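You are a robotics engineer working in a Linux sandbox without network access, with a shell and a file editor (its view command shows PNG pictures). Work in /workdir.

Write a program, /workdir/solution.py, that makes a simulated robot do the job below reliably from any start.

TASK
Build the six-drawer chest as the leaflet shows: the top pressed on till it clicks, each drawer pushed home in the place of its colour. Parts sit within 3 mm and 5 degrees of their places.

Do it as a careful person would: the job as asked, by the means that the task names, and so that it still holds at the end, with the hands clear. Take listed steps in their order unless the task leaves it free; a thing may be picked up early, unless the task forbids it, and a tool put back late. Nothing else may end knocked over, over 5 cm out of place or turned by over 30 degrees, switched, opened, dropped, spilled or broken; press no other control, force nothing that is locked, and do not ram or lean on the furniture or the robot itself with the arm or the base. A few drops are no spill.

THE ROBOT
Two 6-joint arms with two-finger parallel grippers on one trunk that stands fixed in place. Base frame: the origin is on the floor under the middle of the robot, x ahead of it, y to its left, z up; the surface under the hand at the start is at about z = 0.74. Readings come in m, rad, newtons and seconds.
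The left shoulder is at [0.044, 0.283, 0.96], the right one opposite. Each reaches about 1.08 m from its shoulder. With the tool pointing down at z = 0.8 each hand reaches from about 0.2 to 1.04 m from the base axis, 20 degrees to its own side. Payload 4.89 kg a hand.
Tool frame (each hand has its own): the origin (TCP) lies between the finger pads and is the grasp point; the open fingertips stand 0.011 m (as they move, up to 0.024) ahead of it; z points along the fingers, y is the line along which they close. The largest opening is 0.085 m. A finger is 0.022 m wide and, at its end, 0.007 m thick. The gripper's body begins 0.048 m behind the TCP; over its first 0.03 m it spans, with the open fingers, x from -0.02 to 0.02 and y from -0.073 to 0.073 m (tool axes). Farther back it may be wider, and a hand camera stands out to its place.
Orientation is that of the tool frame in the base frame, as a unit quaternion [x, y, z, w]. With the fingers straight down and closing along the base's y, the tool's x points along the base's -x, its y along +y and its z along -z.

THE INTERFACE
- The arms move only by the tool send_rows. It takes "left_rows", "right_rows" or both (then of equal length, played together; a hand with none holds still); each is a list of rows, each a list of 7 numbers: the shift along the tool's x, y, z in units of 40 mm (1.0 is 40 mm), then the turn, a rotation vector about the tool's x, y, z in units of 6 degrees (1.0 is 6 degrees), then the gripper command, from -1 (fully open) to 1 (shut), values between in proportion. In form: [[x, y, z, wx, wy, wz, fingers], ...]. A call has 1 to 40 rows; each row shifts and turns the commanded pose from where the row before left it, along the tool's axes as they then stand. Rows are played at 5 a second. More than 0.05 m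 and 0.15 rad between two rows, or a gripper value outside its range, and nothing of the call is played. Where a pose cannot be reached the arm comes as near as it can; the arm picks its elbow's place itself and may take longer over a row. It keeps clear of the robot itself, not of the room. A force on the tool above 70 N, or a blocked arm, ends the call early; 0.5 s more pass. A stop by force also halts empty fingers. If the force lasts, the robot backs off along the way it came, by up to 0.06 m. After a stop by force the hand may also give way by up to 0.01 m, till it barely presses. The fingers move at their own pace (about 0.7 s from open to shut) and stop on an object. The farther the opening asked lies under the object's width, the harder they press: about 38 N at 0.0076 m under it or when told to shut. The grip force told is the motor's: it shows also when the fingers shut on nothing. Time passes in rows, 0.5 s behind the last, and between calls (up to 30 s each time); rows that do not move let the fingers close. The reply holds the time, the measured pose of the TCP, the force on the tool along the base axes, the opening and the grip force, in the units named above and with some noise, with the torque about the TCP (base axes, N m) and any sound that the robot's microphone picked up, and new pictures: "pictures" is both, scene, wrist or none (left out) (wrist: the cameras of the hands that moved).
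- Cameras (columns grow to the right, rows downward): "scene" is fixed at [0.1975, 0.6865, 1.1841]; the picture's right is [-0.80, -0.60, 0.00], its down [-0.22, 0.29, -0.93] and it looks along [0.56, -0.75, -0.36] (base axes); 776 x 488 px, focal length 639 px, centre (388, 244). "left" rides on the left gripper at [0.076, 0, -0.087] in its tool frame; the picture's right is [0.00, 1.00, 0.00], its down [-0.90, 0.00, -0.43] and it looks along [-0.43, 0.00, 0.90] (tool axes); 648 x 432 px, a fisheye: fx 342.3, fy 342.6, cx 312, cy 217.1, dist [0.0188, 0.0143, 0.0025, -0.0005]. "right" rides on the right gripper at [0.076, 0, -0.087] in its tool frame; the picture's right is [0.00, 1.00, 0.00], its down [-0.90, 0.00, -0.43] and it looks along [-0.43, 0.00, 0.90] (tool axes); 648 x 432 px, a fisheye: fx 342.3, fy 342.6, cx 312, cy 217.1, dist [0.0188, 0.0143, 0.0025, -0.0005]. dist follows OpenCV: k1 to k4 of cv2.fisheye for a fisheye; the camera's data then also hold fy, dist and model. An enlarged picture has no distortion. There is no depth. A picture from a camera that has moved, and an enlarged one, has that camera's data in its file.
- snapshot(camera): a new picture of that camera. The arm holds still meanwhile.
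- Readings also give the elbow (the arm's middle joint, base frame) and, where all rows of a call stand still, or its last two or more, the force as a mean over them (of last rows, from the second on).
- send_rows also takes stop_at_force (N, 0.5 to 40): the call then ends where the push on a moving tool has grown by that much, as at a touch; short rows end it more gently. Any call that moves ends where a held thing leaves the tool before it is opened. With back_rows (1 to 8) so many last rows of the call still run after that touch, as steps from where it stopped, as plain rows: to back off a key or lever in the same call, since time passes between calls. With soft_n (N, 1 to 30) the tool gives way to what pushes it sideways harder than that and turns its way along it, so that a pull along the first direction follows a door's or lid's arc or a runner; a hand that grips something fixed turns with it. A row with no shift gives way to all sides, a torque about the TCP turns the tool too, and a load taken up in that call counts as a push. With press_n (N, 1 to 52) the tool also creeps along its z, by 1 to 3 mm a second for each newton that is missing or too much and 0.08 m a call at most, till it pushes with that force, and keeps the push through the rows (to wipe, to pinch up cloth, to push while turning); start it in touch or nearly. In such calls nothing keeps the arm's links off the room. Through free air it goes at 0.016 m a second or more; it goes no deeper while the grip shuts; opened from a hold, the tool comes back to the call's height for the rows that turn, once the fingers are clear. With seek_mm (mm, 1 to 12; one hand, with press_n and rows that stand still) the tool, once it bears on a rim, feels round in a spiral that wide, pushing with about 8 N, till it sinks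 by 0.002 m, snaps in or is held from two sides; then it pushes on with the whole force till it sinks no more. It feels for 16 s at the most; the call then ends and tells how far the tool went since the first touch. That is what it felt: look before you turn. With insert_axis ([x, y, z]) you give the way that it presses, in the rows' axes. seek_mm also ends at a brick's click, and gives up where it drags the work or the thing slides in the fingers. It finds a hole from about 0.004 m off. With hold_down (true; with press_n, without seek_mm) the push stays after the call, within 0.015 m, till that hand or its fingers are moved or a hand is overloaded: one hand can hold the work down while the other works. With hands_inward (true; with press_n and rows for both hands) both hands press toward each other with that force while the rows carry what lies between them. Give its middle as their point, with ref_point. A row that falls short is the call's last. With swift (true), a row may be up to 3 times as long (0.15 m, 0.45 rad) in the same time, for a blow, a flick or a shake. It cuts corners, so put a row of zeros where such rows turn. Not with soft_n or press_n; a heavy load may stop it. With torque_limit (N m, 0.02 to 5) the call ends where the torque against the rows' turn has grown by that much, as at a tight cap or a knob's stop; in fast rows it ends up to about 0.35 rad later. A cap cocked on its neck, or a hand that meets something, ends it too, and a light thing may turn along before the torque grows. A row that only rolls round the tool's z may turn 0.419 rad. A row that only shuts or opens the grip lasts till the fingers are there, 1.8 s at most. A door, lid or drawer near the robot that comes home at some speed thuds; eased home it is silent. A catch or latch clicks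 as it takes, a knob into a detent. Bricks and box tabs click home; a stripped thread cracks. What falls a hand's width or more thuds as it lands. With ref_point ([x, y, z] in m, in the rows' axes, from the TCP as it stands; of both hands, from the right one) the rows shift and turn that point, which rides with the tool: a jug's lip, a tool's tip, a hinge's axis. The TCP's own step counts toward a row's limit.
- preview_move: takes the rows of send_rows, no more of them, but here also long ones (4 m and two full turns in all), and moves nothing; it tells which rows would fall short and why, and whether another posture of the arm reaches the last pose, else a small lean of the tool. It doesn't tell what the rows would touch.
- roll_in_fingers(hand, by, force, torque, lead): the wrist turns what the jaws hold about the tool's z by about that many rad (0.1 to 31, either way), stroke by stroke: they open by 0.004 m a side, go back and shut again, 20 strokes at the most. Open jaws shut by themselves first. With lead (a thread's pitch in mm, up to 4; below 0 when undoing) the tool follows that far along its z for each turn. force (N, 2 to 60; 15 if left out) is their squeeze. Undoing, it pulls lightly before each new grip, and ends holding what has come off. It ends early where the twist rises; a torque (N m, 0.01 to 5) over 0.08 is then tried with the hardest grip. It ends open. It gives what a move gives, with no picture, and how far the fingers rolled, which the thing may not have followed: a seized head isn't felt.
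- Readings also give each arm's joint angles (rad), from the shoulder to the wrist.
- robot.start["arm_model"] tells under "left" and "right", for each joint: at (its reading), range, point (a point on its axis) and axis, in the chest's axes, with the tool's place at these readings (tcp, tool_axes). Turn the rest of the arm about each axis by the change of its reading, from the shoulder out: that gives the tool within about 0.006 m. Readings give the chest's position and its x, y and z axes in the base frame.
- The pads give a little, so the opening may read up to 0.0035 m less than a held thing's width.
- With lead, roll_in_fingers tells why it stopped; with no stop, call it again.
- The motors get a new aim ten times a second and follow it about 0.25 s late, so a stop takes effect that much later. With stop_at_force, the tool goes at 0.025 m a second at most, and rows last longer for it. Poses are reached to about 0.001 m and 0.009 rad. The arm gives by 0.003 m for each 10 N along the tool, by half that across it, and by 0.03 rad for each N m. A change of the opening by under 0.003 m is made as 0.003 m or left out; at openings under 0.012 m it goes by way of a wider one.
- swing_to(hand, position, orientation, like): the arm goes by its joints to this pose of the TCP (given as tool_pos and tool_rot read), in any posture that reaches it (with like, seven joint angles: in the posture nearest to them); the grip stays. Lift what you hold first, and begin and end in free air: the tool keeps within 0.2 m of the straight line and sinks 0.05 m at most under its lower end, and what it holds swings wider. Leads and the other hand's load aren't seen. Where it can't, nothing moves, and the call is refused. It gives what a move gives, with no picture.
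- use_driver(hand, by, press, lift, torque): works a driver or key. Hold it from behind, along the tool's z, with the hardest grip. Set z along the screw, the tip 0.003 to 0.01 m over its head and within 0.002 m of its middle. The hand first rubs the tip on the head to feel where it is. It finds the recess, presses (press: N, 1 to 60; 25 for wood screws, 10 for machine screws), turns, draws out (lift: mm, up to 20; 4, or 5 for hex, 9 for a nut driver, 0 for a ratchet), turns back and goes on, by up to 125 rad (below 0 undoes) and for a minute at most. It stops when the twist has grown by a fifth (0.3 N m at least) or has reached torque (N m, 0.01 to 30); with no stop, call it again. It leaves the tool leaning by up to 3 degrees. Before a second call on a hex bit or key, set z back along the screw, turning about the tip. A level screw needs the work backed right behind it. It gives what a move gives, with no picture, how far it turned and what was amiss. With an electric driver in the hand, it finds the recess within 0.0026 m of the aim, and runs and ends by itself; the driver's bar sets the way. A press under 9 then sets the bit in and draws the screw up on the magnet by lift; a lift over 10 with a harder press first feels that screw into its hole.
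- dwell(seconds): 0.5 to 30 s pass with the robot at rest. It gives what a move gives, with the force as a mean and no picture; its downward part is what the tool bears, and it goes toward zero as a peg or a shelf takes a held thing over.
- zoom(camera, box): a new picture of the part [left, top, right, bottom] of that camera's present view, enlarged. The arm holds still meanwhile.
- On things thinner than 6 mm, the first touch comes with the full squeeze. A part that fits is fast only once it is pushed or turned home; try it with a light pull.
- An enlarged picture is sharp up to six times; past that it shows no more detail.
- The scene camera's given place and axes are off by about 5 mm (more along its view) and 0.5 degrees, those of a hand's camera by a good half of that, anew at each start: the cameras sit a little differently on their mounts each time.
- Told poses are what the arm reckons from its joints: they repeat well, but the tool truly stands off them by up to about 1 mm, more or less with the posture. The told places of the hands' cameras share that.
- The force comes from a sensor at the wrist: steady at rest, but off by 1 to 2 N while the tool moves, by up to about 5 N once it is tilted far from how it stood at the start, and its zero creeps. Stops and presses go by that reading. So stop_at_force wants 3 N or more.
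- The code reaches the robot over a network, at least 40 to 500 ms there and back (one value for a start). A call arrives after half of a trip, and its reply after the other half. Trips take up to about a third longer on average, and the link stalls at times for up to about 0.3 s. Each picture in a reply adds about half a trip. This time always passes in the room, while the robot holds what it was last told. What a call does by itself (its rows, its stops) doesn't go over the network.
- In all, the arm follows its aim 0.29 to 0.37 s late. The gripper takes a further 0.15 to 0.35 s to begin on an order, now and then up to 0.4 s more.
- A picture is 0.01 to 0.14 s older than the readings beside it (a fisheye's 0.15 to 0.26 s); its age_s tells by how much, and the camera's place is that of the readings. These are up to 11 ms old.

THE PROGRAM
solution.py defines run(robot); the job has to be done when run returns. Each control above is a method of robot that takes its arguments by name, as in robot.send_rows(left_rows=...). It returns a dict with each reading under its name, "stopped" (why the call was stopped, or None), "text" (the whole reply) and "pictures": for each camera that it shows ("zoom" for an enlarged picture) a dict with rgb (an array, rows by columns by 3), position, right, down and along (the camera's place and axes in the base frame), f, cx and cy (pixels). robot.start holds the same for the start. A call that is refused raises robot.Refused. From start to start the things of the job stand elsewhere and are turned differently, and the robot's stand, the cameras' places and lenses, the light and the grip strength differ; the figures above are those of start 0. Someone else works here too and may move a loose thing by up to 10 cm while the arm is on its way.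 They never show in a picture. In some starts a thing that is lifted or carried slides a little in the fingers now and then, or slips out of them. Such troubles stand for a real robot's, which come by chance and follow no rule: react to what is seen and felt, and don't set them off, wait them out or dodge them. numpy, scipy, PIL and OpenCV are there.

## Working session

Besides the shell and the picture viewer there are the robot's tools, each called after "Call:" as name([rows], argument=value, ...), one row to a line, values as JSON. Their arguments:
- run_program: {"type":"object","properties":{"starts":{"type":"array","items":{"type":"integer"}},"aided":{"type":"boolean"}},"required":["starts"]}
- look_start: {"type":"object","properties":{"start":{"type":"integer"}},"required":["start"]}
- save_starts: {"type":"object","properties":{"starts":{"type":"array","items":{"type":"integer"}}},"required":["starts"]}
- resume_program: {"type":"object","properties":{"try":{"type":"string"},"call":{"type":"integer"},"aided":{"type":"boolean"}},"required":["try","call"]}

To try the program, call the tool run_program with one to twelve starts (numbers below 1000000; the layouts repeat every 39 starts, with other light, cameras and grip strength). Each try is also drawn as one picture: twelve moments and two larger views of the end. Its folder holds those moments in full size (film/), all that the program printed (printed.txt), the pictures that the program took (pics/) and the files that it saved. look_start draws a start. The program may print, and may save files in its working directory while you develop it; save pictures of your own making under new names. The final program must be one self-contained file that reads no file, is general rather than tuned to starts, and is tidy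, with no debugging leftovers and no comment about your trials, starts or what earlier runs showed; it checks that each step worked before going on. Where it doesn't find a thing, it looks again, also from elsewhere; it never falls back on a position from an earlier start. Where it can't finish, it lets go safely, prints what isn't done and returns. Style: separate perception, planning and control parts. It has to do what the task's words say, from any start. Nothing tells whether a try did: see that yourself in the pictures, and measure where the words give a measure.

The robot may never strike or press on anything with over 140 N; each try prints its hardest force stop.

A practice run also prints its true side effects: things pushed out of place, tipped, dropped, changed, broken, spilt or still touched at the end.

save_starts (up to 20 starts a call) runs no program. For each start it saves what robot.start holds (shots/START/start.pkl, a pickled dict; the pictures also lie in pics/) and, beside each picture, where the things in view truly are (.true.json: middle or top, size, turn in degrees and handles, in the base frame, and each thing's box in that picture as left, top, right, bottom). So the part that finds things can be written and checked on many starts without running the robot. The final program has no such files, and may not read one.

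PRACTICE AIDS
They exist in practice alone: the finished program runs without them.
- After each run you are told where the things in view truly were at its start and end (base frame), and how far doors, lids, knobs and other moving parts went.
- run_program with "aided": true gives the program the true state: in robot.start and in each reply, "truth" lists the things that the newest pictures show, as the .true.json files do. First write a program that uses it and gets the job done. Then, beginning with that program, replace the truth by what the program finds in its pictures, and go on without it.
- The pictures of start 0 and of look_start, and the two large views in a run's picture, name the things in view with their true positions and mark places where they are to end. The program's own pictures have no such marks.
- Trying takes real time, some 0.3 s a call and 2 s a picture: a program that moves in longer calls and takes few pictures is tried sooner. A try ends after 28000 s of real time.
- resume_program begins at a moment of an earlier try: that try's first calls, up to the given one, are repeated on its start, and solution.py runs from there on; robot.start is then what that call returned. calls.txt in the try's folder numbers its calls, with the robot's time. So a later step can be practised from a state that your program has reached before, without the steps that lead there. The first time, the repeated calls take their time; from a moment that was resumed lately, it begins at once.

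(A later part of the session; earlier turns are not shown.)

```bash
cd /workdir && ls dev src && wc -l src/*.py
```

```text
dev:
base.py
build.py
e1.py
e2.py
e3.py
e4.py
e5.py
edit.py
fake.py
fallen_0.pkl
fallen_12.pkl
fallen_13.pkl
fallen_5.pkl
g_frame.py
g_parts.py
g_parts2.py
geofit.py
kin.py
lg.sh
lib.py
mk_inject.sh
mont.py
plan_all.sh
replay.py
solution_v15.py
src_mid
src_v15
src_v16
src_v17
t_corner.py
t_fallen.py
t_fallen2.py
t_fallen3.py
t_first.py
t_front.py
t_fuzz.py
t_held.py
t_held2.py
t_leaf.py
t_plan.py
t_ramp.py
t_search.py
t_seat.py
t_seat2.py
t_survey.py
t_touch.py
tools.py
x_carry.py
x_drag.py
x_drop.py
x_inject_body.py
x_preview.py
x_room.py
x_touch.py
x_which.py

src:
dbg.py
p0_geometry.py
p1_shapes.py
p2_perception.py
p3_planning.py
p4_control.py
p5_job.py
p6_handle.py
p7_build.py
    68 src/dbg.py
   159 src/p0_geometry.py
   224 src/p1_shapes.py
   623 src/p2_perception.py
   456 src/p3_planning.py
   142 src/p4_control.py
   252 src/p5_job.py
   272 src/p6_handle.py
   272 src/p7_build.py
  2468 total
```

```bash
cd /workdir && python3 dev/build.py && cat src/p0_geometry.py src/p1_shapes.py
```

```text
2484 lines
"""Builds the six-drawer chest from its kit, in the order of the leaflet.

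Lengths are in millimetres, angles in degrees, forces in newtons. A pose is a 4x4 matrix in the
robot's base frame unless it is said to be relative to something else.

The parts of the program: geometry, the kit's and the gripper's shapes, perception, planning,
control, and the job itself.
"""
import copy
import functools
import itertools
from dataclasses import dataclass

import cv2
import numpy as np
from scipy.spatial.transform import Rotation


class Trouble(Exception):
    """A step did not work; the message says what was seen or felt."""


class Lost(Trouble):
    """A part is no longer in the fingers."""

    def __init__(self, name, hand, last_pose):
        super().__init__(f"the {name} slipped out of the {hand} hand")
        self.last_pose = last_pose


# ======================================================================================
# Geometry
# ======================================================================================

def pose(position=(0, 0, 0), rotation=np.eye(3)):
    matrix = np.eye(4)
    matrix[:3, :3], matrix[:3, 3] = rotation, position
    return matrix


def shift(x=0.0, y=0.0, z=0.0):
    return pose((x, y, z))


def turn(x=0.0, y=0.0, z=0.0):
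    return pose(rotation=Rotation.from_rotvec([x, y, z], degrees=True).as_matrix())


def inverse(matrix):
    return pose(-matrix[:3, 3] @ matrix[:3, :3], matrix[:3, :3].T)


def about(pivot, motion):
    """The motion, done about a pivot instead of the origin."""
    return pose(pivot) @ motion @ pose(-np.asarray(pivot, float))


def transform(matrix, points):
    return np.asarray(points, float) @ matrix[:3, :3].T + matrix[:3, 3]


def offset(start, end):
    """The shift and the rotation vector from one pose to another, in the axes of the first."""
    step = inverse(start) @ end
    return step[:3, 3], Rotation.from_matrix(step[:3, :3]).as_rotvec(degrees=True)


def unit(vectors):
    return vectors / (np.linalg.norm(vectors, axis=-1, keepdims=True) + 1e-9)


def heading(matrix):
    return np.degrees(np.arctan2(matrix[1, 0], matrix[0, 0]))


def wrap(angle):
    return (angle + 180) % 360 - 180


def spread(half_width, step):
    """Evenly spaced values about zero."""
    count = int(round(half_width / step))
    return np.arange(-count, count + 1) * float(step)


def grid(*values):
    """All combinations of the values, one to a row."""
    return np.array(list(itertools.product(*values)), float)


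def tool_pose(point, yaw, pitch):
    """Fingers down at the point, leaning by pitch toward the direction yaw and closing across it."""
    return pose(point) @ turn(z=yaw) @ turn(y=180 - pitch)


CORNER_SIGNS = grid((-1, 1), (-1, 1), (-1, 1))


class Boxes:
    """A set of oriented boxes."""

    def __init__(self, centres, axes, halves):
        self.centres, self.axes, self.halves = centres, axes, halves

    @staticmethod
    def spanning(spans):
        """Boxes given by their x, y and z ranges."""
        spans = np.array(spans, float).reshape(-1, 3, 2)
        return Boxes(spans.mean(2), np.tile(np.eye(3), (len(spans), 1, 1)), np.ptp(spans, axis=2) / 2)

    @staticmethod
    def joined(sets):
        sets = [Boxes.spanning([]), *sets]
        return Boxes(*(np.concatenate([getattr(boxes, field) for boxes in sets])
                       for field in ("centres", "axes", "halves")))

    def at(self, matrix):
        return Boxes(transform(matrix, self.centres), matrix[:3, :3] @ self.axes, self.halves)

    def corners(self):
        reach = np.einsum("nij,nkj->nki", self.axes, self.halves[:, None] * CORNER_SIGNS)
        return (self.centres[:, None] + reach).reshape(-1, 3)

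    def distances(self, points):
        """A lower bound on how far each point lies outside all the boxes."""
        nearest = np.full(len(points), np.inf)
        for centre, axes, half in zip(self.centres, self.axes, self.halves):
            nearest = np.minimum(nearest, (np.abs(axes.T @ (points - centre).T) - half[:, None]).max(0))
        return nearest

    def hide(self, points, eye):
        """Which of the points the boxes hide from the eye."""
        hidden = np.zeros(len(points), bool)
        rays = points - eye
        for centre, axes, half in zip(self.centres, self.axes, self.halves - 0.04):
            origin = (eye - centre) @ axes
            pace = 1 / (axes.T @ rays.T + 1e-9)
            first, second = (-half - origin)[:, None] * pace, (half - origin)[:, None] * pace
            enter, leave = np.minimum(first, second).max(0), np.maximum(first, second).min(0)
            hidden |= (enter < leave) & (enter > 0) & (enter < 1)
        return hidden

    def clearance(self, other, enough=60.0):
        """A lower bound on the distance to other boxes, by separating axes; negative on overlap."""
        between = other.centres[None] - self.centres[:, None]
        along = np.abs(np.einsum("mij,nmi->nmj", other.axes, between)) - other.halves
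        near = along.max(2, initial=-np.inf) - np.linalg.norm(self.halves, axis=1)[:, None] < enough
        mine, theirs = np.nonzero(near)
        if not len(mine):
            return enough
        own, foreign = self.axes[mine].swapaxes(1, 2), other.axes[theirs].swapaxes(1, 2)
        crossed = np.cross(own[:, :, None], foreign[:, None]).reshape(-1, 9, 3)
        axes = np.concatenate([own, foreign, crossed], 1)
        length = np.linalg.norm(axes, axis=2)
        gaps = (np.abs(axes @ between[mine, theirs][..., None])
                - np.abs(axes @ self.axes[mine]) @ self.halves[mine][..., None]
                - np.abs(axes @ other.axes[theirs]) @ other.halves[theirs][..., None])[..., 0]
        gaps = np.where(length > 1e-3, gaps / np.maximum(length, 1e-3), -np.inf)
        return min(gaps.max(1).min(), enough)
# ======================================================================================
# Shapes of the kit's parts and of the gripper
# ======================================================================================

def sharp_edges(spans, step=2.0):
    """Points along the edges of a union of boxes.

    Each row holds a point, the edge's direction, the normals of the two faces that meet there,
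    and 1 where the edge is convex.
    """
    spans = np.sort(np.array(spans, float), axis=2)
    low, high = spans[..., 0], spans[..., 1]
    axes = np.eye(3)
    rows = []
    for span, axis, ends in itertools.product(spans, range(3), itertools.product((0, 1), repeat=2)):
        across = [(axis + 1) % 3, (axis + 2) % 3]
        count = int(np.ptp(span[axis]) / step)
        points = np.zeros((count, 3))
        points[:, axis] = span[axis, 0] + (np.arange(count) + 0.5) / max(count, 1) * np.ptp(span[axis])
        points[:, across] = span[across, ends]
        sides = np.array([(a * axes[across[0]], b * axes[across[1]]) for a in (-1, 1) for b in (-1, 1)])
        probes = (points[:, None] + 0.03 * sides.sum(1))[:, :, None]
        filled = ((probes > low) & (probes < high)).all(3).any(2)
        for point, quarters in zip(points, filled):
            if quarters.sum() == 1:
                rows.append([*point, *axes[axis], *-sides[quarters.argmax()].ravel(), 1])
            elif quarters.sum() == 3:
                rows.append([*point, *axes[axis], *sides[quarters.argmin()].ravel(), 0])
    return np.unique(np.round(rows, 3), axis=0)


def both_sides(spans):
    """The boxes and their mirror images across y = 0."""
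    return [(x, (side * y[0], side * y[1]), z) for x, y, z in spans for side in (-1, 1)]


def corner_frames(boxes):
    """A pose at each corner of the boxes' larger faces, with x and y along the two edges."""
    frames = []
    for centre, half, signs in ((*box, signs) for box in zip(boxes.centres, boxes.halves) for signs in CORNER_SIGNS):
        for first, second in itertools.permutations(-np.diag(signs)[half > 14], 2):
            frames.append(pose(centre + signs * half, np.array([first, second, np.cross(first, second)]).T))
    return np.array(frames)


class Shape:
    """A kind of part.

    spans are its sharp-edged boxes and rounded those whose edges show less exactly in a picture;
    chamfered tells which points of the edges a chamfer takes away; hull stands for it in clearance
    checks; inner points lie in one plane and have its look, grey, white or tinted, from any side;
    marks are points and directions of edges that only one of its two ends has; pinches are boxes
    that the fingers can squeeze, each along one axis; half a turn about a symmetric axis changes nothing.
    """

    def __init__(self, name, spans, inner, rounded=(), hull=None, marks=(), chamfered=None, look="grey",
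                 pinches=(), symmetric=()):
        self.name, self.look, self.pinches = name, look, pinches
        self.solid = Boxes.spanning([*spans, *rounded])
        self.hull = Boxes.spanning(hull) if hull else self.solid
        self.inner = grid(*inner)
        self.centre = self.inner.mean(0)
        self.normal = 1.0 * (np.ptp(self.inner, axis=0) == 0)
        self.marks = np.array(marks, float).reshape(-1, 6)
        edges = sharp_edges(spans)
        if chamfered:
            edges = edges[~chamfered(edges[:, 0], np.abs(edges[:, 1]), edges[:, 2])]
        self.edges = np.vstack([edges[:, :6], self.marks])
        self.all_edges = np.vstack([self.edges, sharp_edges(rounded)[:, :6]]) if rounded else self.edges
        convex = edges[edges[:, 12] > 0]
        self.outline = convex[np.random.default_rng(0).permutation(len(convex))[:240]]
        self.corners = corner_frames(self.hull)
        self.half_turns = [about(self.hull.centres[0], turn(*180 * axis)) for axis in np.eye(3)]
        self.symmetries = [np.eye(4), *(self.half_turns[axis] for axis in symmetric)]

    def outer_edges(self, direction, depth):
        """The edges that lie within some depth of the end that points this way."""
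        along = self.edges[:, :3] @ direction
        return self.edges[along > along.max() - depth]


TABLE_HEIGHT = 740.0
BOARD_THICKNESS = 12.0
FLOOR = 10.0                        # top of the frame's base
POST_TOP = 130.0
POST_ROWS = (-65.8, 0.0, 65.8)
FRONT = -61.35                      # face of the front posts
COLUMNS = (32.9, -32.9)             # middles of the left and the right opening
RIB_TOPS = (48.0, 89.0)
SHELF_THICKNESS = 3.0
LIP = 5.0                           # hangs down from a shelf's front edge
RISER_HEIGHT = 12.0                 # shelves lie this high above the kit's board
RACK_HEIGHT = 20.0


def frame_shape():
    """The frame; its origin is under the middle of its base, and x points to its back."""
    posts, mouth = (FLOOR, POST_TOP), (FLOOR, POST_TOP - 2)
    base = ((-61.3, 61.3), (-79.8, 79.8), (0, FLOOR))
    spans, hull = [base], [base]
    for y, (outer, wide, narrow, inner) in itertools.product(
            POST_ROWS, ((FRONT, -52.7, -51.9, -45.85), (52.35, 49.7, 48.85, 42.85))):
        hull.append(((outer, inner), (y - 4.5, y + 4.5), posts))
        spans += [((outer, wide), (y - 4.5, y + 4.5), posts), ((wide, narrow), (y - 2.92, y + 2.92), mouth)]
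        for side in (-1, 1):
            spans += [((wide, inner), (y + side * 2.92, y + side * 4.5), posts),
                      ((narrow, inner), (y + side * 2.07, y + side * 2.92), mouth)]
    spans += both_sides([((48.35, 61.35), (75.75, 79.8), posts), ((48.35, 52.55), (70.3, 75.75), posts),
                         ((56.65, 61.35), (70.3, 75.75), posts)])
    pins_and_blocks = both_sides([((-59.8, -54.8), (63.3, 68.3), (POST_TOP, POST_TOP + 8)),
                                  ((-71, -62), (68, 89), (0, 8)), ((-62, -50), (80.3, 89), (0, 8)),
                                  ((62, 71), (68, 89), (0, 8)), ((50, 62), (80.3, 89), (0, 8))])
    hull += both_sides([((48.35, 61.35), (70.3, 79.8), posts)]) + pins_and_blocks
    return Shape("frame", spans, ((-45, 0, 45), (-55, -25, 25, 55), (FLOOR,)), pins_and_blocks, hull)


FRAME = frame_shape()

# The two kinds of plate have their origin in the middle of the lower edge and x along it.
UPRIGHT_BODY = ((-44, 44), (-4.5, 4.5), (1.3, 118))
UPRIGHT = Shape(
    "upright",
    [UPRIGHT_BODY, ((-50, 50), (-1.5, 1.5), (1.3, 118)),
     *(((-42.5, 42.5), (-9.5, 9.5), (z - 4.3, z - 1.8)) for z in (38, 79)),
     *(((-41, 41), (-8.1, 8.1), (z - 1.8, z)) for z in (38, 79))],
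    inner=((-38, 0, 38), (0,), (50, 85, 112)), rounded=[((-48, 48), (-0.5, 0.5), (0, 1.3))],
    chamfered=lambda x, y, z: (y < 9) & (y > 4.4) & np.isclose(z % 41, 36.2), symmetric=[2],
    pinches=[(UPRIGHT_BODY, 1), (((-41, 41), (-9.5, 9.5), (33.7, 79)), 2)])
BACK_SHEET = ((-75.5, 75.5), (-1.5, 1.5), (0, 118))
BACK = Shape("back sheet", [BACK_SHEET], inner=((-65, 0, 65), (0,), (50, 85, 112)),
             pinches=[(BACK_SHEET, 1)], symmetric=[0, 1, 2])

TOP_PLATE, HANDLE = ((-61.4, 61.4), (-79.8, 79.8), (0, 3)), ((-8.4, 5.6), (-40, 40), (26, 36))
TOP = Shape(
    "top", [TOP_PLATE], inner=((-50, 0, 50), (-68, -30, 30, 68), (3,)),
    rounded=[HANDLE, *both_sides([((-6.4, 3.6), (27, 37), (3, 26))])], pinches=[(HANDLE, 0), (TOP_PLATE, 2)],
    marks=[(-57.3 + 3 * np.cos(a), y + 3 * np.sin(a), z, -np.sin(a), np.cos(a), 0)
           for y in (-65.8, 65.8) for z in (0, 3) for a in np.radians(np.arange(0, 360, 30))])

# Shelves and drawers have their origin at the lower front edge of what slides in, and x to the back.
SHELF_PLATE, SHELF_LIP = ((0, 114), (-27.6, 27.6), (0, SHELF_THICKNESS)), ((0, 2), (-27.6, 27.6), (-LIP, 0))
SHELF = Shape(
    "shelf", [SHELF_PLATE, SHELF_LIP], pinches=[(SHELF_PLATE, 1), (SHELF_PLATE, 2), (SHELF_LIP, 0)],
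    inner=((8, 40, 74, 106), (-20, 0, 20), (SHELF_THICKNESS,)), look="white",
    chamfered=lambda x, y, z: (x > 109) & (y > 23),
    marks=[(110 + 4 * t, side * (27.6 - 2.3 * t), z, 0.867, -side * 0.498, 0)
           for side in (-1, 1) for z in (0, SHELF_THICKNESS) for t in (0.35, 0.5, 0.65)])
KNOB = ((-18.4, -2.4), (-9, 9), (13, 23))
DRAWER_BODY, DRAWER_FRONT = ((0, 112), (-26.9, 26.9), (0, 30)), ((-2.4, 0), (-29.75, 29.75), (0, 36))
DRAWER_BACK, DRAWER_SIDES = ((106, 112), (-26.9, 26.9), (3, 30)), both_sides([((0, 106), (24.4, 26.9), (3, 30))])
DRAWER = Shape(
    "drawer", [((0, 112), (-26.9, 26.9), (0, 3)), DRAWER_BACK, DRAWER_FRONT, *DRAWER_SIDES],
    inner=((6, 38, 72, 104), (-20, 0, 20), (22,)), rounded=[KNOB], hull=[DRAWER_BODY, DRAWER_FRONT, KNOB],
    look="tinted", chamfered=lambda x, y, z: (x > 107) & (y > 23),
    pinches=[(DRAWER_BODY, 1), (DRAWER_BODY, 2), *((side, 1) for side in DRAWER_SIDES)])
DRAWER_COLOURS = ("red", "yellow", "blue")
KIT = {DRAWER: 6, UPRIGHT: 3, BACK: 1, TOP: 1, SHELF: 4}

# The board, the racks and the risers, relative to the parts that come on them.
STANDS = {FRAME: [((-231, 109), (-430, 430), (-BOARD_THICKNESS, 0))],
          UPRIGHT: both_sides([((-30, 30), (5, 15), (0, RACK_HEIGHT))]),
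          BACK: both_sides([((-41, 41), (2, 12), (0, RACK_HEIGHT))]),
          SHELF: [((18, 102), (-17, 17), (-RISER_HEIGHT, 0))]}
# The leaflet leans back on a stand; this is the space around it, relative to its drawing of the finished chest.
LEAFLET = Boxes.spanning([((-42, 150), (-250, 190), (-70, 285))]).at(turn(y=28))


@dataclass(eq=False)
class Body:
    """One part, where it was last seen."""
    shape: Shape
    pose: np.ndarray
    colour: str = "grey"
    seat: np.ndarray = None         # its place relative to the frame, once it is built in

    @property
    def name(self):
        return self.shape.name if self.colour == "grey" else f"{self.colour} {self.shape.name}"

    @property
    def centre(self):
        return transform(self.pose, self.shape.centre)

    @property
    def hull(self):
        return self.shape.hull.at(self.pose)

    @property
    def solid(self):
        return self.shape.solid.at(self.pose)


def assembled(parts):
    """The shape of the frame with parts built in; of theirs, it has the edges that have no play."""
    shape = copy.copy(FRAME)
    shape.solid = Boxes.joined([FRAME.solid, *(part.shape.solid.at(part.seat) for part in parts)])
    for part in parts:
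        if part.shape in (TOP, SHELF):
            edges = part.shape.edges[part.shape.edges[:, 4] > 0.999]
            shape.edges = np.vstack([shape.edges, edges + (*part.seat[:3, 3], 0, 0, 0)])
    return shape


FULL_OPENING = 85.2


def fingertip(opening):
    """How far the fingertips stand ahead of the TCP; they swing on links of 57 mm."""
    return 57 * np.sqrt(1 - (opening / 114 - 0.096) ** 2) - 32.2


def gripper_boxes(opening):
    """The gripper with its camera and the wrist behind it, in the tool frame."""
    inner, tip = opening / 2, fingertip(opening)
    width = np.interp(opening, (0, 21, 59, 85), (63, 66, 70, 76))
    fingers = both_sides([((-11, 11), (inner, inner + 7.5), (tip - 6, tip)),
                          ((-11, 11), (inner, inner + 13.5), (tip - 38, tip - 6)),
                          ((-15, 15), (inner, inner + 22), (tip - 45, tip - 38)),
                          ((-20, 20), (inner, inner + 34), (-48, tip - 45))])
    return Boxes.spanning(fingers + [
        ((-20, 20), (-width, width), (-78, -48)), ((-32, 32), (-width, width), (-103, -78)),
        ((-40, 40), (-40, 40), (-182, -103)), ((-60, 60), (-60, 60), (-302, -182)),
        ((-58, -33), (-19, 19), (-122, -82)),
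        ((63, 102), (-16, 16), (-118, -81)), ((30, 63), (-16, 16), (-118, -97))])
```

```bash
cd /workdir && sed -n 1,330p src/p2_perception.py
```

```text
# ======================================================================================
# Perception
# ======================================================================================

def told_pose(picture):
    axes = np.array([picture["right"], picture["down"], picture["along"]]).T
    return pose(1000 * np.asarray(picture["position"]), Rotation.from_matrix(axes).as_matrix())


def colour_masks(rgb):
    """Where a picture is clearly red, yellow or blue; where it is tinted so, even under glare; where grey or white."""
    red, green, blue = cv2.GaussianBlur(rgb, (0, 0), 0.8).astype(np.float32).transpose(2, 0, 1) + 4
    masks = {"red": (red > 1.55 * green) & (blue > 0.6 * green) & (red > 1.4 * blue),
             "yellow": (red < 1.7 * green) & (blue < 0.58 * green),
             "blue": (blue > 1.3 * red) & (blue > 1.15 * green),
             "grey": (red < 1.3 * blue) & (blue < 1.45 * red)}
    masks["tinted"] = (masks["red"] | (blue < 0.68 * green) | ((red > 1.12 * green) & (blue > 0.9 * green))
                       | ((blue > 1.14 * red) & (blue > 1.06 * green)))
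    masks["white"] = masks["grey"] & (blue > min(np.median(red), 150))
    return masks


class Camera:
    """The camera on one hand, and how it truly sits on its mount."""

    def __init__(self, robot, hand, tool):
        self.robot, self.hand = robot, hand
        self.lens = robot.snapshot(camera=hand)["pictures"][hand]
        self.on_tool = inverse(tool) @ told_pose(self.lens)
        self.mount_error = np.eye(4)

    def fisheye_pixels(self, tool, points):
        local = transform(inverse(tool @ self.on_tool @ self.mount_error), points)
        radius = np.hypot(local[:, 0], local[:, 1]) + 1e-9
        angle = np.arctan2(radius, local[:, 2])
        bent = angle * np.polyval([*self.lens["dist"][::-1], 1], angle ** 2)
        focal, centre = (self.lens["f"], self.lens["fy"]), (self.lens["cx"], self.lens["cy"])
        return local[:, :2] * (bent / radius)[:, None] * focal + centre

    def look(self, tool, points, blockers):
        """An enlarged picture of the points, as far as they are in view."""
        height, width = self.lens["rgb"].shape[:2]
        pixels = np.clip(self.fisheye_pixels(tool, points), 0, (width, height))
        low, high = pixels.min(0), pixels.max(0)
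        size = np.minimum(np.maximum(high - low + 12, 64), (width, height))
        corner = np.clip((low + high - size) / 2, 0, (width, height) - size)
        box = [int(value) for value in (*corner, *(corner + size))]
        return View(self.robot.zoom(camera=self.hand, box=box)["pictures"]["zoom"], self, blockers)


class View:
    """An undistorted picture with its camera's pose, and the grippers that may stand in it."""

    DIRECTIONS = 8

    def __init__(self, picture, camera, blockers):
        self.rgb, self.camera, self.blockers = np.ascontiguousarray(picture["rgb"]), camera, blockers
        self.focal, self.centre = picture["f"], np.array([picture["cx"], picture["cy"]])
        self.told = told_pose(picture)
        self.arm_error = np.eye(4)
        self.colours = colour_masks(self.rgb)

    @property
    def pose(self):
        return self.told @ self.camera.mount_error @ self.arm_error

    def project(self, points):
        """The points' pixels, and whether they lie within the picture."""
        to_camera, (height, width, _) = inverse(self.pose), self.rgb.shape
        local = to_camera[:3, :3] @ np.reshape(points, (-1, 3)).T + to_camera[:3, 3:]
        columns, rows = pixels = self.focal * local[:2] / np.maximum(local[2], 1) + self.centre[:, None]
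        inside = (local[2] > 20) & (columns > 4) & (columns < width - 4) & (rows > 4) & (rows < height - 4)
        return pixels.T.reshape(*points.shape[:-1], 2), inside.reshape(points.shape[:-1])

    def ray(self, pixel):
        return unit(np.insert((pixel - self.centre) / self.focal, 2, 1, axis=-1) @ self.pose[:3, :3].T)

    def tones(self, blur):
        """The picture, smoothed, on a scale where dark and light edges count alike."""
        return cv2.GaussianBlur(20 * np.sqrt(self.rgb.astype(np.float32) + 8), (0, 0), blur)

    def edge_distances(self):
        """For each direction of edge, how far each pixel lies from such an edge, in quarters of a pixel."""
        slopes = np.array([cv2.Sobel(self.tones(1), cv2.CV_32F, *order) for order in ((1, 0), (0, 1))])
        strongest = (slopes ** 2).sum(0).argmax(2)[None, ..., None]
        across, down = np.take_along_axis(slopes, strongest, 3)[..., 0]
        edges = cv2.Canny(across.astype(np.int16), down.astype(np.int16), 16, 28, L2gradient=True) > 0
        direction = np.degrees(np.arctan2(down, across)) + 90
        chosen = (edges & (np.abs(wrap(2 * (direction - angle))) < 44)
                  for angle in np.arange(self.DIRECTIONS) * 180 / self.DIRECTIONS)
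        return np.array([cv2.convertScaleAbs(cv2.distanceTransform(np.uint8(~each), cv2.DIST_L2, 3).clip(0, 99), alpha=4)
                         for each in chosen])

    def corners(self):
        """Where two straight edges meet: the ray to each such corner, and the normals of the planes through its edges."""
        tones = np.uint8(np.clip(self.tones(0.6) - 70, 0, 255))
        found = [cv2.createLineSegmentDetector().detect(tones[..., channel].copy())[0] for channel in (0, 2)]
        ends = np.vstack([np.zeros((0, 1, 4)), *(each for each in found if each is not None)]).reshape(-1, 2, 2) + 0.5
        ends = ends[np.linalg.norm(ends[:, 1] - ends[:, 0], axis=1) > 18]
        ends = np.vstack([ends, ends[:, ::-1]])
        along = unit(ends[:, 1] - ends[:, 0])
        meeting = np.linalg.norm(ends[:, None, 0] - ends[:, 0], axis=2) < 13
        pairs = np.argwhere(meeting & (along @ (along[:, ::-1] * (1, -1)).T > 0.3))
        planes = unit(np.cross(self.ray(ends[:, 0]), self.ray(ends[:, 1])))[pairs]
        return unit(np.cross(planes[:, 0], planes[:, 1])), planes

    def edges_across(self, pixels, normals, reach, blur):
        """The strongest edges along each normal: their offsets in pixels, and their strengths up to 1."""
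        steps = np.arange(-reach, reach + 1)
        profile = 0
        for aside in (-2, 0, 2):
            spots = pixels + aside * normals[:, ::-1] * (1, -1) - 0.5
            spots = np.float32(spots[:, None] + steps[:, None] * normals[:, None])
            profile = profile + cv2.remap(self.tones(blur), spots[..., 0], spots[..., 1], cv2.INTER_LINEAR,
                                          borderMode=cv2.BORDER_REPLICATE) / 3
        slope = np.linalg.norm(profile[:, 2:] - profile[:, :-2], axis=2) / 2
        before, here, after = slope[:, :-2], slope[:, 1:-1], slope[:, 2:]
        peak = (here > before) & (here >= after) & (here > 1.8 / np.sqrt(blur))
        offsets = steps[2:-2] + peak * 0.5 * (before - after) / np.minimum(before - 2 * here + after, -1e-6)
        strengths = peak * here / (here + 5)
        best = np.argsort(-strengths, axis=1)[:, :6]
        return np.take_along_axis(offsets, best, 1), np.take_along_axis(strengths, best, 1)


class Sighting:
    """The edges of one body that one view should show."""

    def __init__(self, view, body, others, edges=None):
        self.view, self.body = view, body
        edges = body.shape.edges if edges is None else edges
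        edges = edges[view.project(transform(body.pose, edges[:, :3]))[1]]
        solids = Boxes.joined([view.blockers, *(each.solid for each in {body, *others})])
        self.edges = edges[~solids.hide(transform(body.pose, edges[:, :3]), view.pose[:3, 3])]

    def measure(self, scale):
        """Looks for edges within a few times scale of where the body's pose puts them.

        Gives for each edge point its place, the direction in space across the edge, the offsets
        of the edges found along it, their strengths and how exactly they can be told.
        """
        view = self.view
        points = transform(self.body.pose, self.edges[:, :3])
        rays = points - view.pose[:3, 3]
        across = np.cross(rays, self.edges[:, 3:] @ self.body.pose[:3, :3].T)
        across /= np.linalg.norm(across, axis=1, keepdims=True) + 1e-9
        normals = across @ view.pose[:3, :2]
        normals /= np.linalg.norm(normals, axis=1, keepdims=True) + 1e-9
        pixels, inside = view.project(points)
        density = np.maximum(((view.project(points + 0.01 * across)[0] - pixels) * normals).sum(1) / 0.01, 0.05)
        typical = scale * np.median(density)
        offsets, strengths = view.edges_across(pixels, normals, int(max(6, 3 * typical + 3)), max(1, round(typical / 4)))
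        return points, across, offsets / density[:, None], strengths * inside[:, None], np.maximum(scale, 0.6 / density)


def matched_edges(body, views, others, edges, scale):
    """Yields for each view the pixels of a body's visible edge points, and which of them the picture bears out."""
    for view in views:
        sighting = Sighting(view, body, others, edges)
        if len(sighting.edges):
            points, _, offsets, strengths, widths = sighting.measure(scale)
            yield view.project(points)[0], ((np.abs(offsets) < 1.6 * widths[:, None]) & (strengths > 0)).any(1)


def count_edges(body, views, others, edges, scale):
    """How many edge points of a body the views show where its pose puts them, and how many they should show."""
    matches = [found for _, found in matched_edges(body, views, others, edges, scale)]
    return sum(map(np.sum, matches)), sum(map(len, matches))


def explained(body, views, others):
    """Over how much of the pictures a body's edges are borne out, less where they are not.

    Edges that cover one another count once, else a flat part would always fit best edge-on.
    """
    def patches(pixels):
        return len(np.unique(pixels // 20, axis=0))

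    return sum(patches(pixels[found]) - patches(pixels[~found])
               for pixels, found in matched_edges(body, views, others, None, 0.2))


def support(body, views, others=(), edges=None, least=0.3):
    """The share of the body's visible edges that the views bear out.

    It is lessened where less than the share least of all the edges is visible.
    """
    edges = body.shape.edges if edges is None else edges
    found, total = count_edges(body, views, others, edges, 0.2)
    return found / max(total, least * len(edges))


def refine(views, bodies, freedom, scales, others=(), arm_error=(0.5, 0.05), mount_error=None):
    """Moves bodies so that their edges fall on those in the views.

    freedom maps each body that may move to the spreads of its shift and turn (own axes) and the
    point that it turns about; the other bodies only help to place the views. Each view may be
    off by arm_error, and with mount_error the cameras' mounts are calibrated as well.
    """
    priors = {body: spreads for body, (spreads, _) in freedom.items()}
    priors.update({view: np.repeat(arm_error, 3) for view in views})
    if mount_error:
        priors.update({view.camera: np.repeat(mount_error, 3) for view in views})
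    slots = {key: slice(6 * index, 6 * index + 6) for index, key in enumerate(priors)}
    stiffness = np.concatenate(list(priors.values())) ** -2.0
    total = np.zeros(len(stiffness))
    for view in views:
        view.arm_error = np.eye(4)

    def leverage(matrix, points, across):
        return np.hstack([across @ matrix[:3, :3],
                          np.radians(np.cross(points - matrix[:3, 3], across) @ matrix[:3, :3])])

    for stage, scale in enumerate(scales):
        if stage % 3 == 0:
            sightings = [Sighting(view, body, [*bodies, *others]) for view in views for body in bodies]
            sightings = [sighting for sighting in sightings if len(sighting.edges)]
        if not sightings:
            return
        blocks = []
        for sighting in sightings:
            view, body = sighting.view, sighting.body
            points, across, *found = sighting.measure(scale)
            slopes = np.zeros((len(points), len(total)))
            if body in freedom:
                slopes[:, slots[body]] = leverage(body.pose @ pose(freedom[body][1]), points, across)
            for key in {view, view.camera} & set(slots):
                slopes[:, slots[key]] = -leverage(view.pose, points, across)
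            blocks.append((slopes, *found))
        step = robust_step(*map(np.concatenate, zip(*blocks)), stiffness, total)
        total += step
        for key, slot in slots.items():
            motion = pose(step[slot][:3]) @ turn(*step[slot][3:])
            if key in freedom:
                key.pose = key.pose @ about(freedom[key][1], motion)
            elif key in views:
                key.arm_error = key.arm_error @ motion
            else:
                key.mount_error = key.mount_error @ motion


def robust_step(slopes, offsets, strengths, widths, stiffness, total):
    """Least squares in which each edge point leans on the found edges that suit it best."""
    step = np.zeros(len(total))
    for _ in range(8):
        shares = strengths * np.exp(-0.5 * ((offsets - (slopes @ step)[:, None]) / widths[:, None]) ** 2)
        shares /= shares.sum(1, keepdims=True) + 0.05
        weights = 0.1 / widths ** 2      # neighbouring points on an edge are far from independent
        normal = slopes.T @ (slopes * (weights * shares.sum(1))[:, None]) + np.diag(stiffness)
        step = np.linalg.solve(normal, slopes.T @ (weights * (shares * offsets).sum(1)) - stiffness * total)
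    return step


def placed(points, poses):
    """The points under each of many poses."""
    moved = poses[:, :3].reshape(-1, 4) @ np.insert(points, 3, 1, axis=1).T
    return moved.reshape(len(poses), 3, len(points)).swapaxes(1, 2)


def colour_scores(shape, look, poses, view):
    """For each pose, the share of the shape's inner points that have the look."""
    pixels, inside = view.project(placed(shape.inner, poses))
    columns, rows = (pixels.T * inside.T).astype(int)
    return (view.colours[look][rows, columns] & inside.T).mean(0)


def outline_scores(outline, poses, view, tolerance):
    """For each pose, how much of the outline lies within tolerance of an edge that runs the same way."""
    points = outline[:, :3]
    pixels, inside = view.project(placed(points, poses))
    across, down = (view.project(placed(points + outline[:, 3:6], poses))[0] - pixels).T
    direction = np.rint(np.arctan2(down, across, dtype=np.float32) * (View.DIRECTIONS / np.pi)).astype(int)
    eyes = np.einsum("nk,nkj->jn", view.pose[:3, 3] - poses[:, :3, 3], poses[:, :3, :3])
    facing = np.logical_or(*(normals @ eyes > (normals * points).sum(1, keepdims=True)
                             for normals in (outline[:, 6:9], outline[:, 9:12])))
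    columns, rows = (pixels.T * inside.T).astype(int)
    apart = view.edge_distances[direction % View.DIRECTIONS, rows, columns]
    apart = apart * np.float32(np.linalg.norm(eyes.T - points[0], axis=1) / (4 * view.focal * tolerance))
    return (np.exp(-0.5 * apart ** 2) * (inside.T & facing)).sum(0) / (facing.sum(0) + 1)


def rank_poses(shape, batches, views, fallen=False):
    """The more promising of many poses, which come in batches; the best first.

    A level pose is judged by the view that suits it best, a fallen one by all that face it, and two
    at least must. Shelves are shiny: they look white only as long as they lie level.
    """
    def scores(poses, score):
        table = np.zeros((len(views), len(poses)))
        for view, row in zip(views, table):
            shown = np.flatnonzero(view.project(placed(shape.centre[None], poses)[:, 0])[1])
            if fallen:
                shown = shown[faces(view, shape, poses[shown])]
            for some in np.array_split(shown, len(shown) // 500 + 1):
                row[some] = score(poses[some], view) + 1e-6
        return table.sum(0) / np.maximum((table > 0).sum(0), 2) if fallen else table.max(0)

    def by_outline(poses, count):
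        return scores(poses, lambda some, view: outline_scores(shape.outline[:count], some, view, 2.5))

    look = "grey" if fallen and shape is SHELF else shape.look
    kept, merits = np.zeros((0, 4, 4)), np.zeros(0)
    for poses in batches:
        poses = poses[scores(poses, functools.partial(colour_scores, shape, look)) >= 0.6]
        kept, merits = np.concatenate([kept, poses]), np.concatenate([merits, by_outline(poses, 24)])
        best = np.argsort(-merits)[:6000]
        kept, merits = kept[best], merits[best]
    return kept[np.argsort(-by_outline(kept, 200))]


def openness(view, shape, poses):
    """For each pose, how squarely the view meets the shape: 0 edge-on, 1 face-on."""
    rays = unit(placed(shape.centre[None], poses)[:, 0] - view.pose[:3, 3])
    return np.abs((rays * (poses[:, :3, :3] @ shape.normal)).sum(1))


def faces(view, shape, poses):
    """For each pose, whether the view has most of the shape in it, and not edge-on."""
    return (view.project(placed(shape.inner, poses))[1].mean(1) > 0.6) & (openness(view, shape, poses) > 0.2)


def distinct(shape, poses, apart):
    """Yields the poses in their order, but for those that lie near an earlier one."""
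    while len(poses):
        yield poses[0]
        ends = placed(shape.inner[[0, -1]], poses)
        poses = poses[np.linalg.norm(ends - ends[0], axis=2).max(1) > apart]
```

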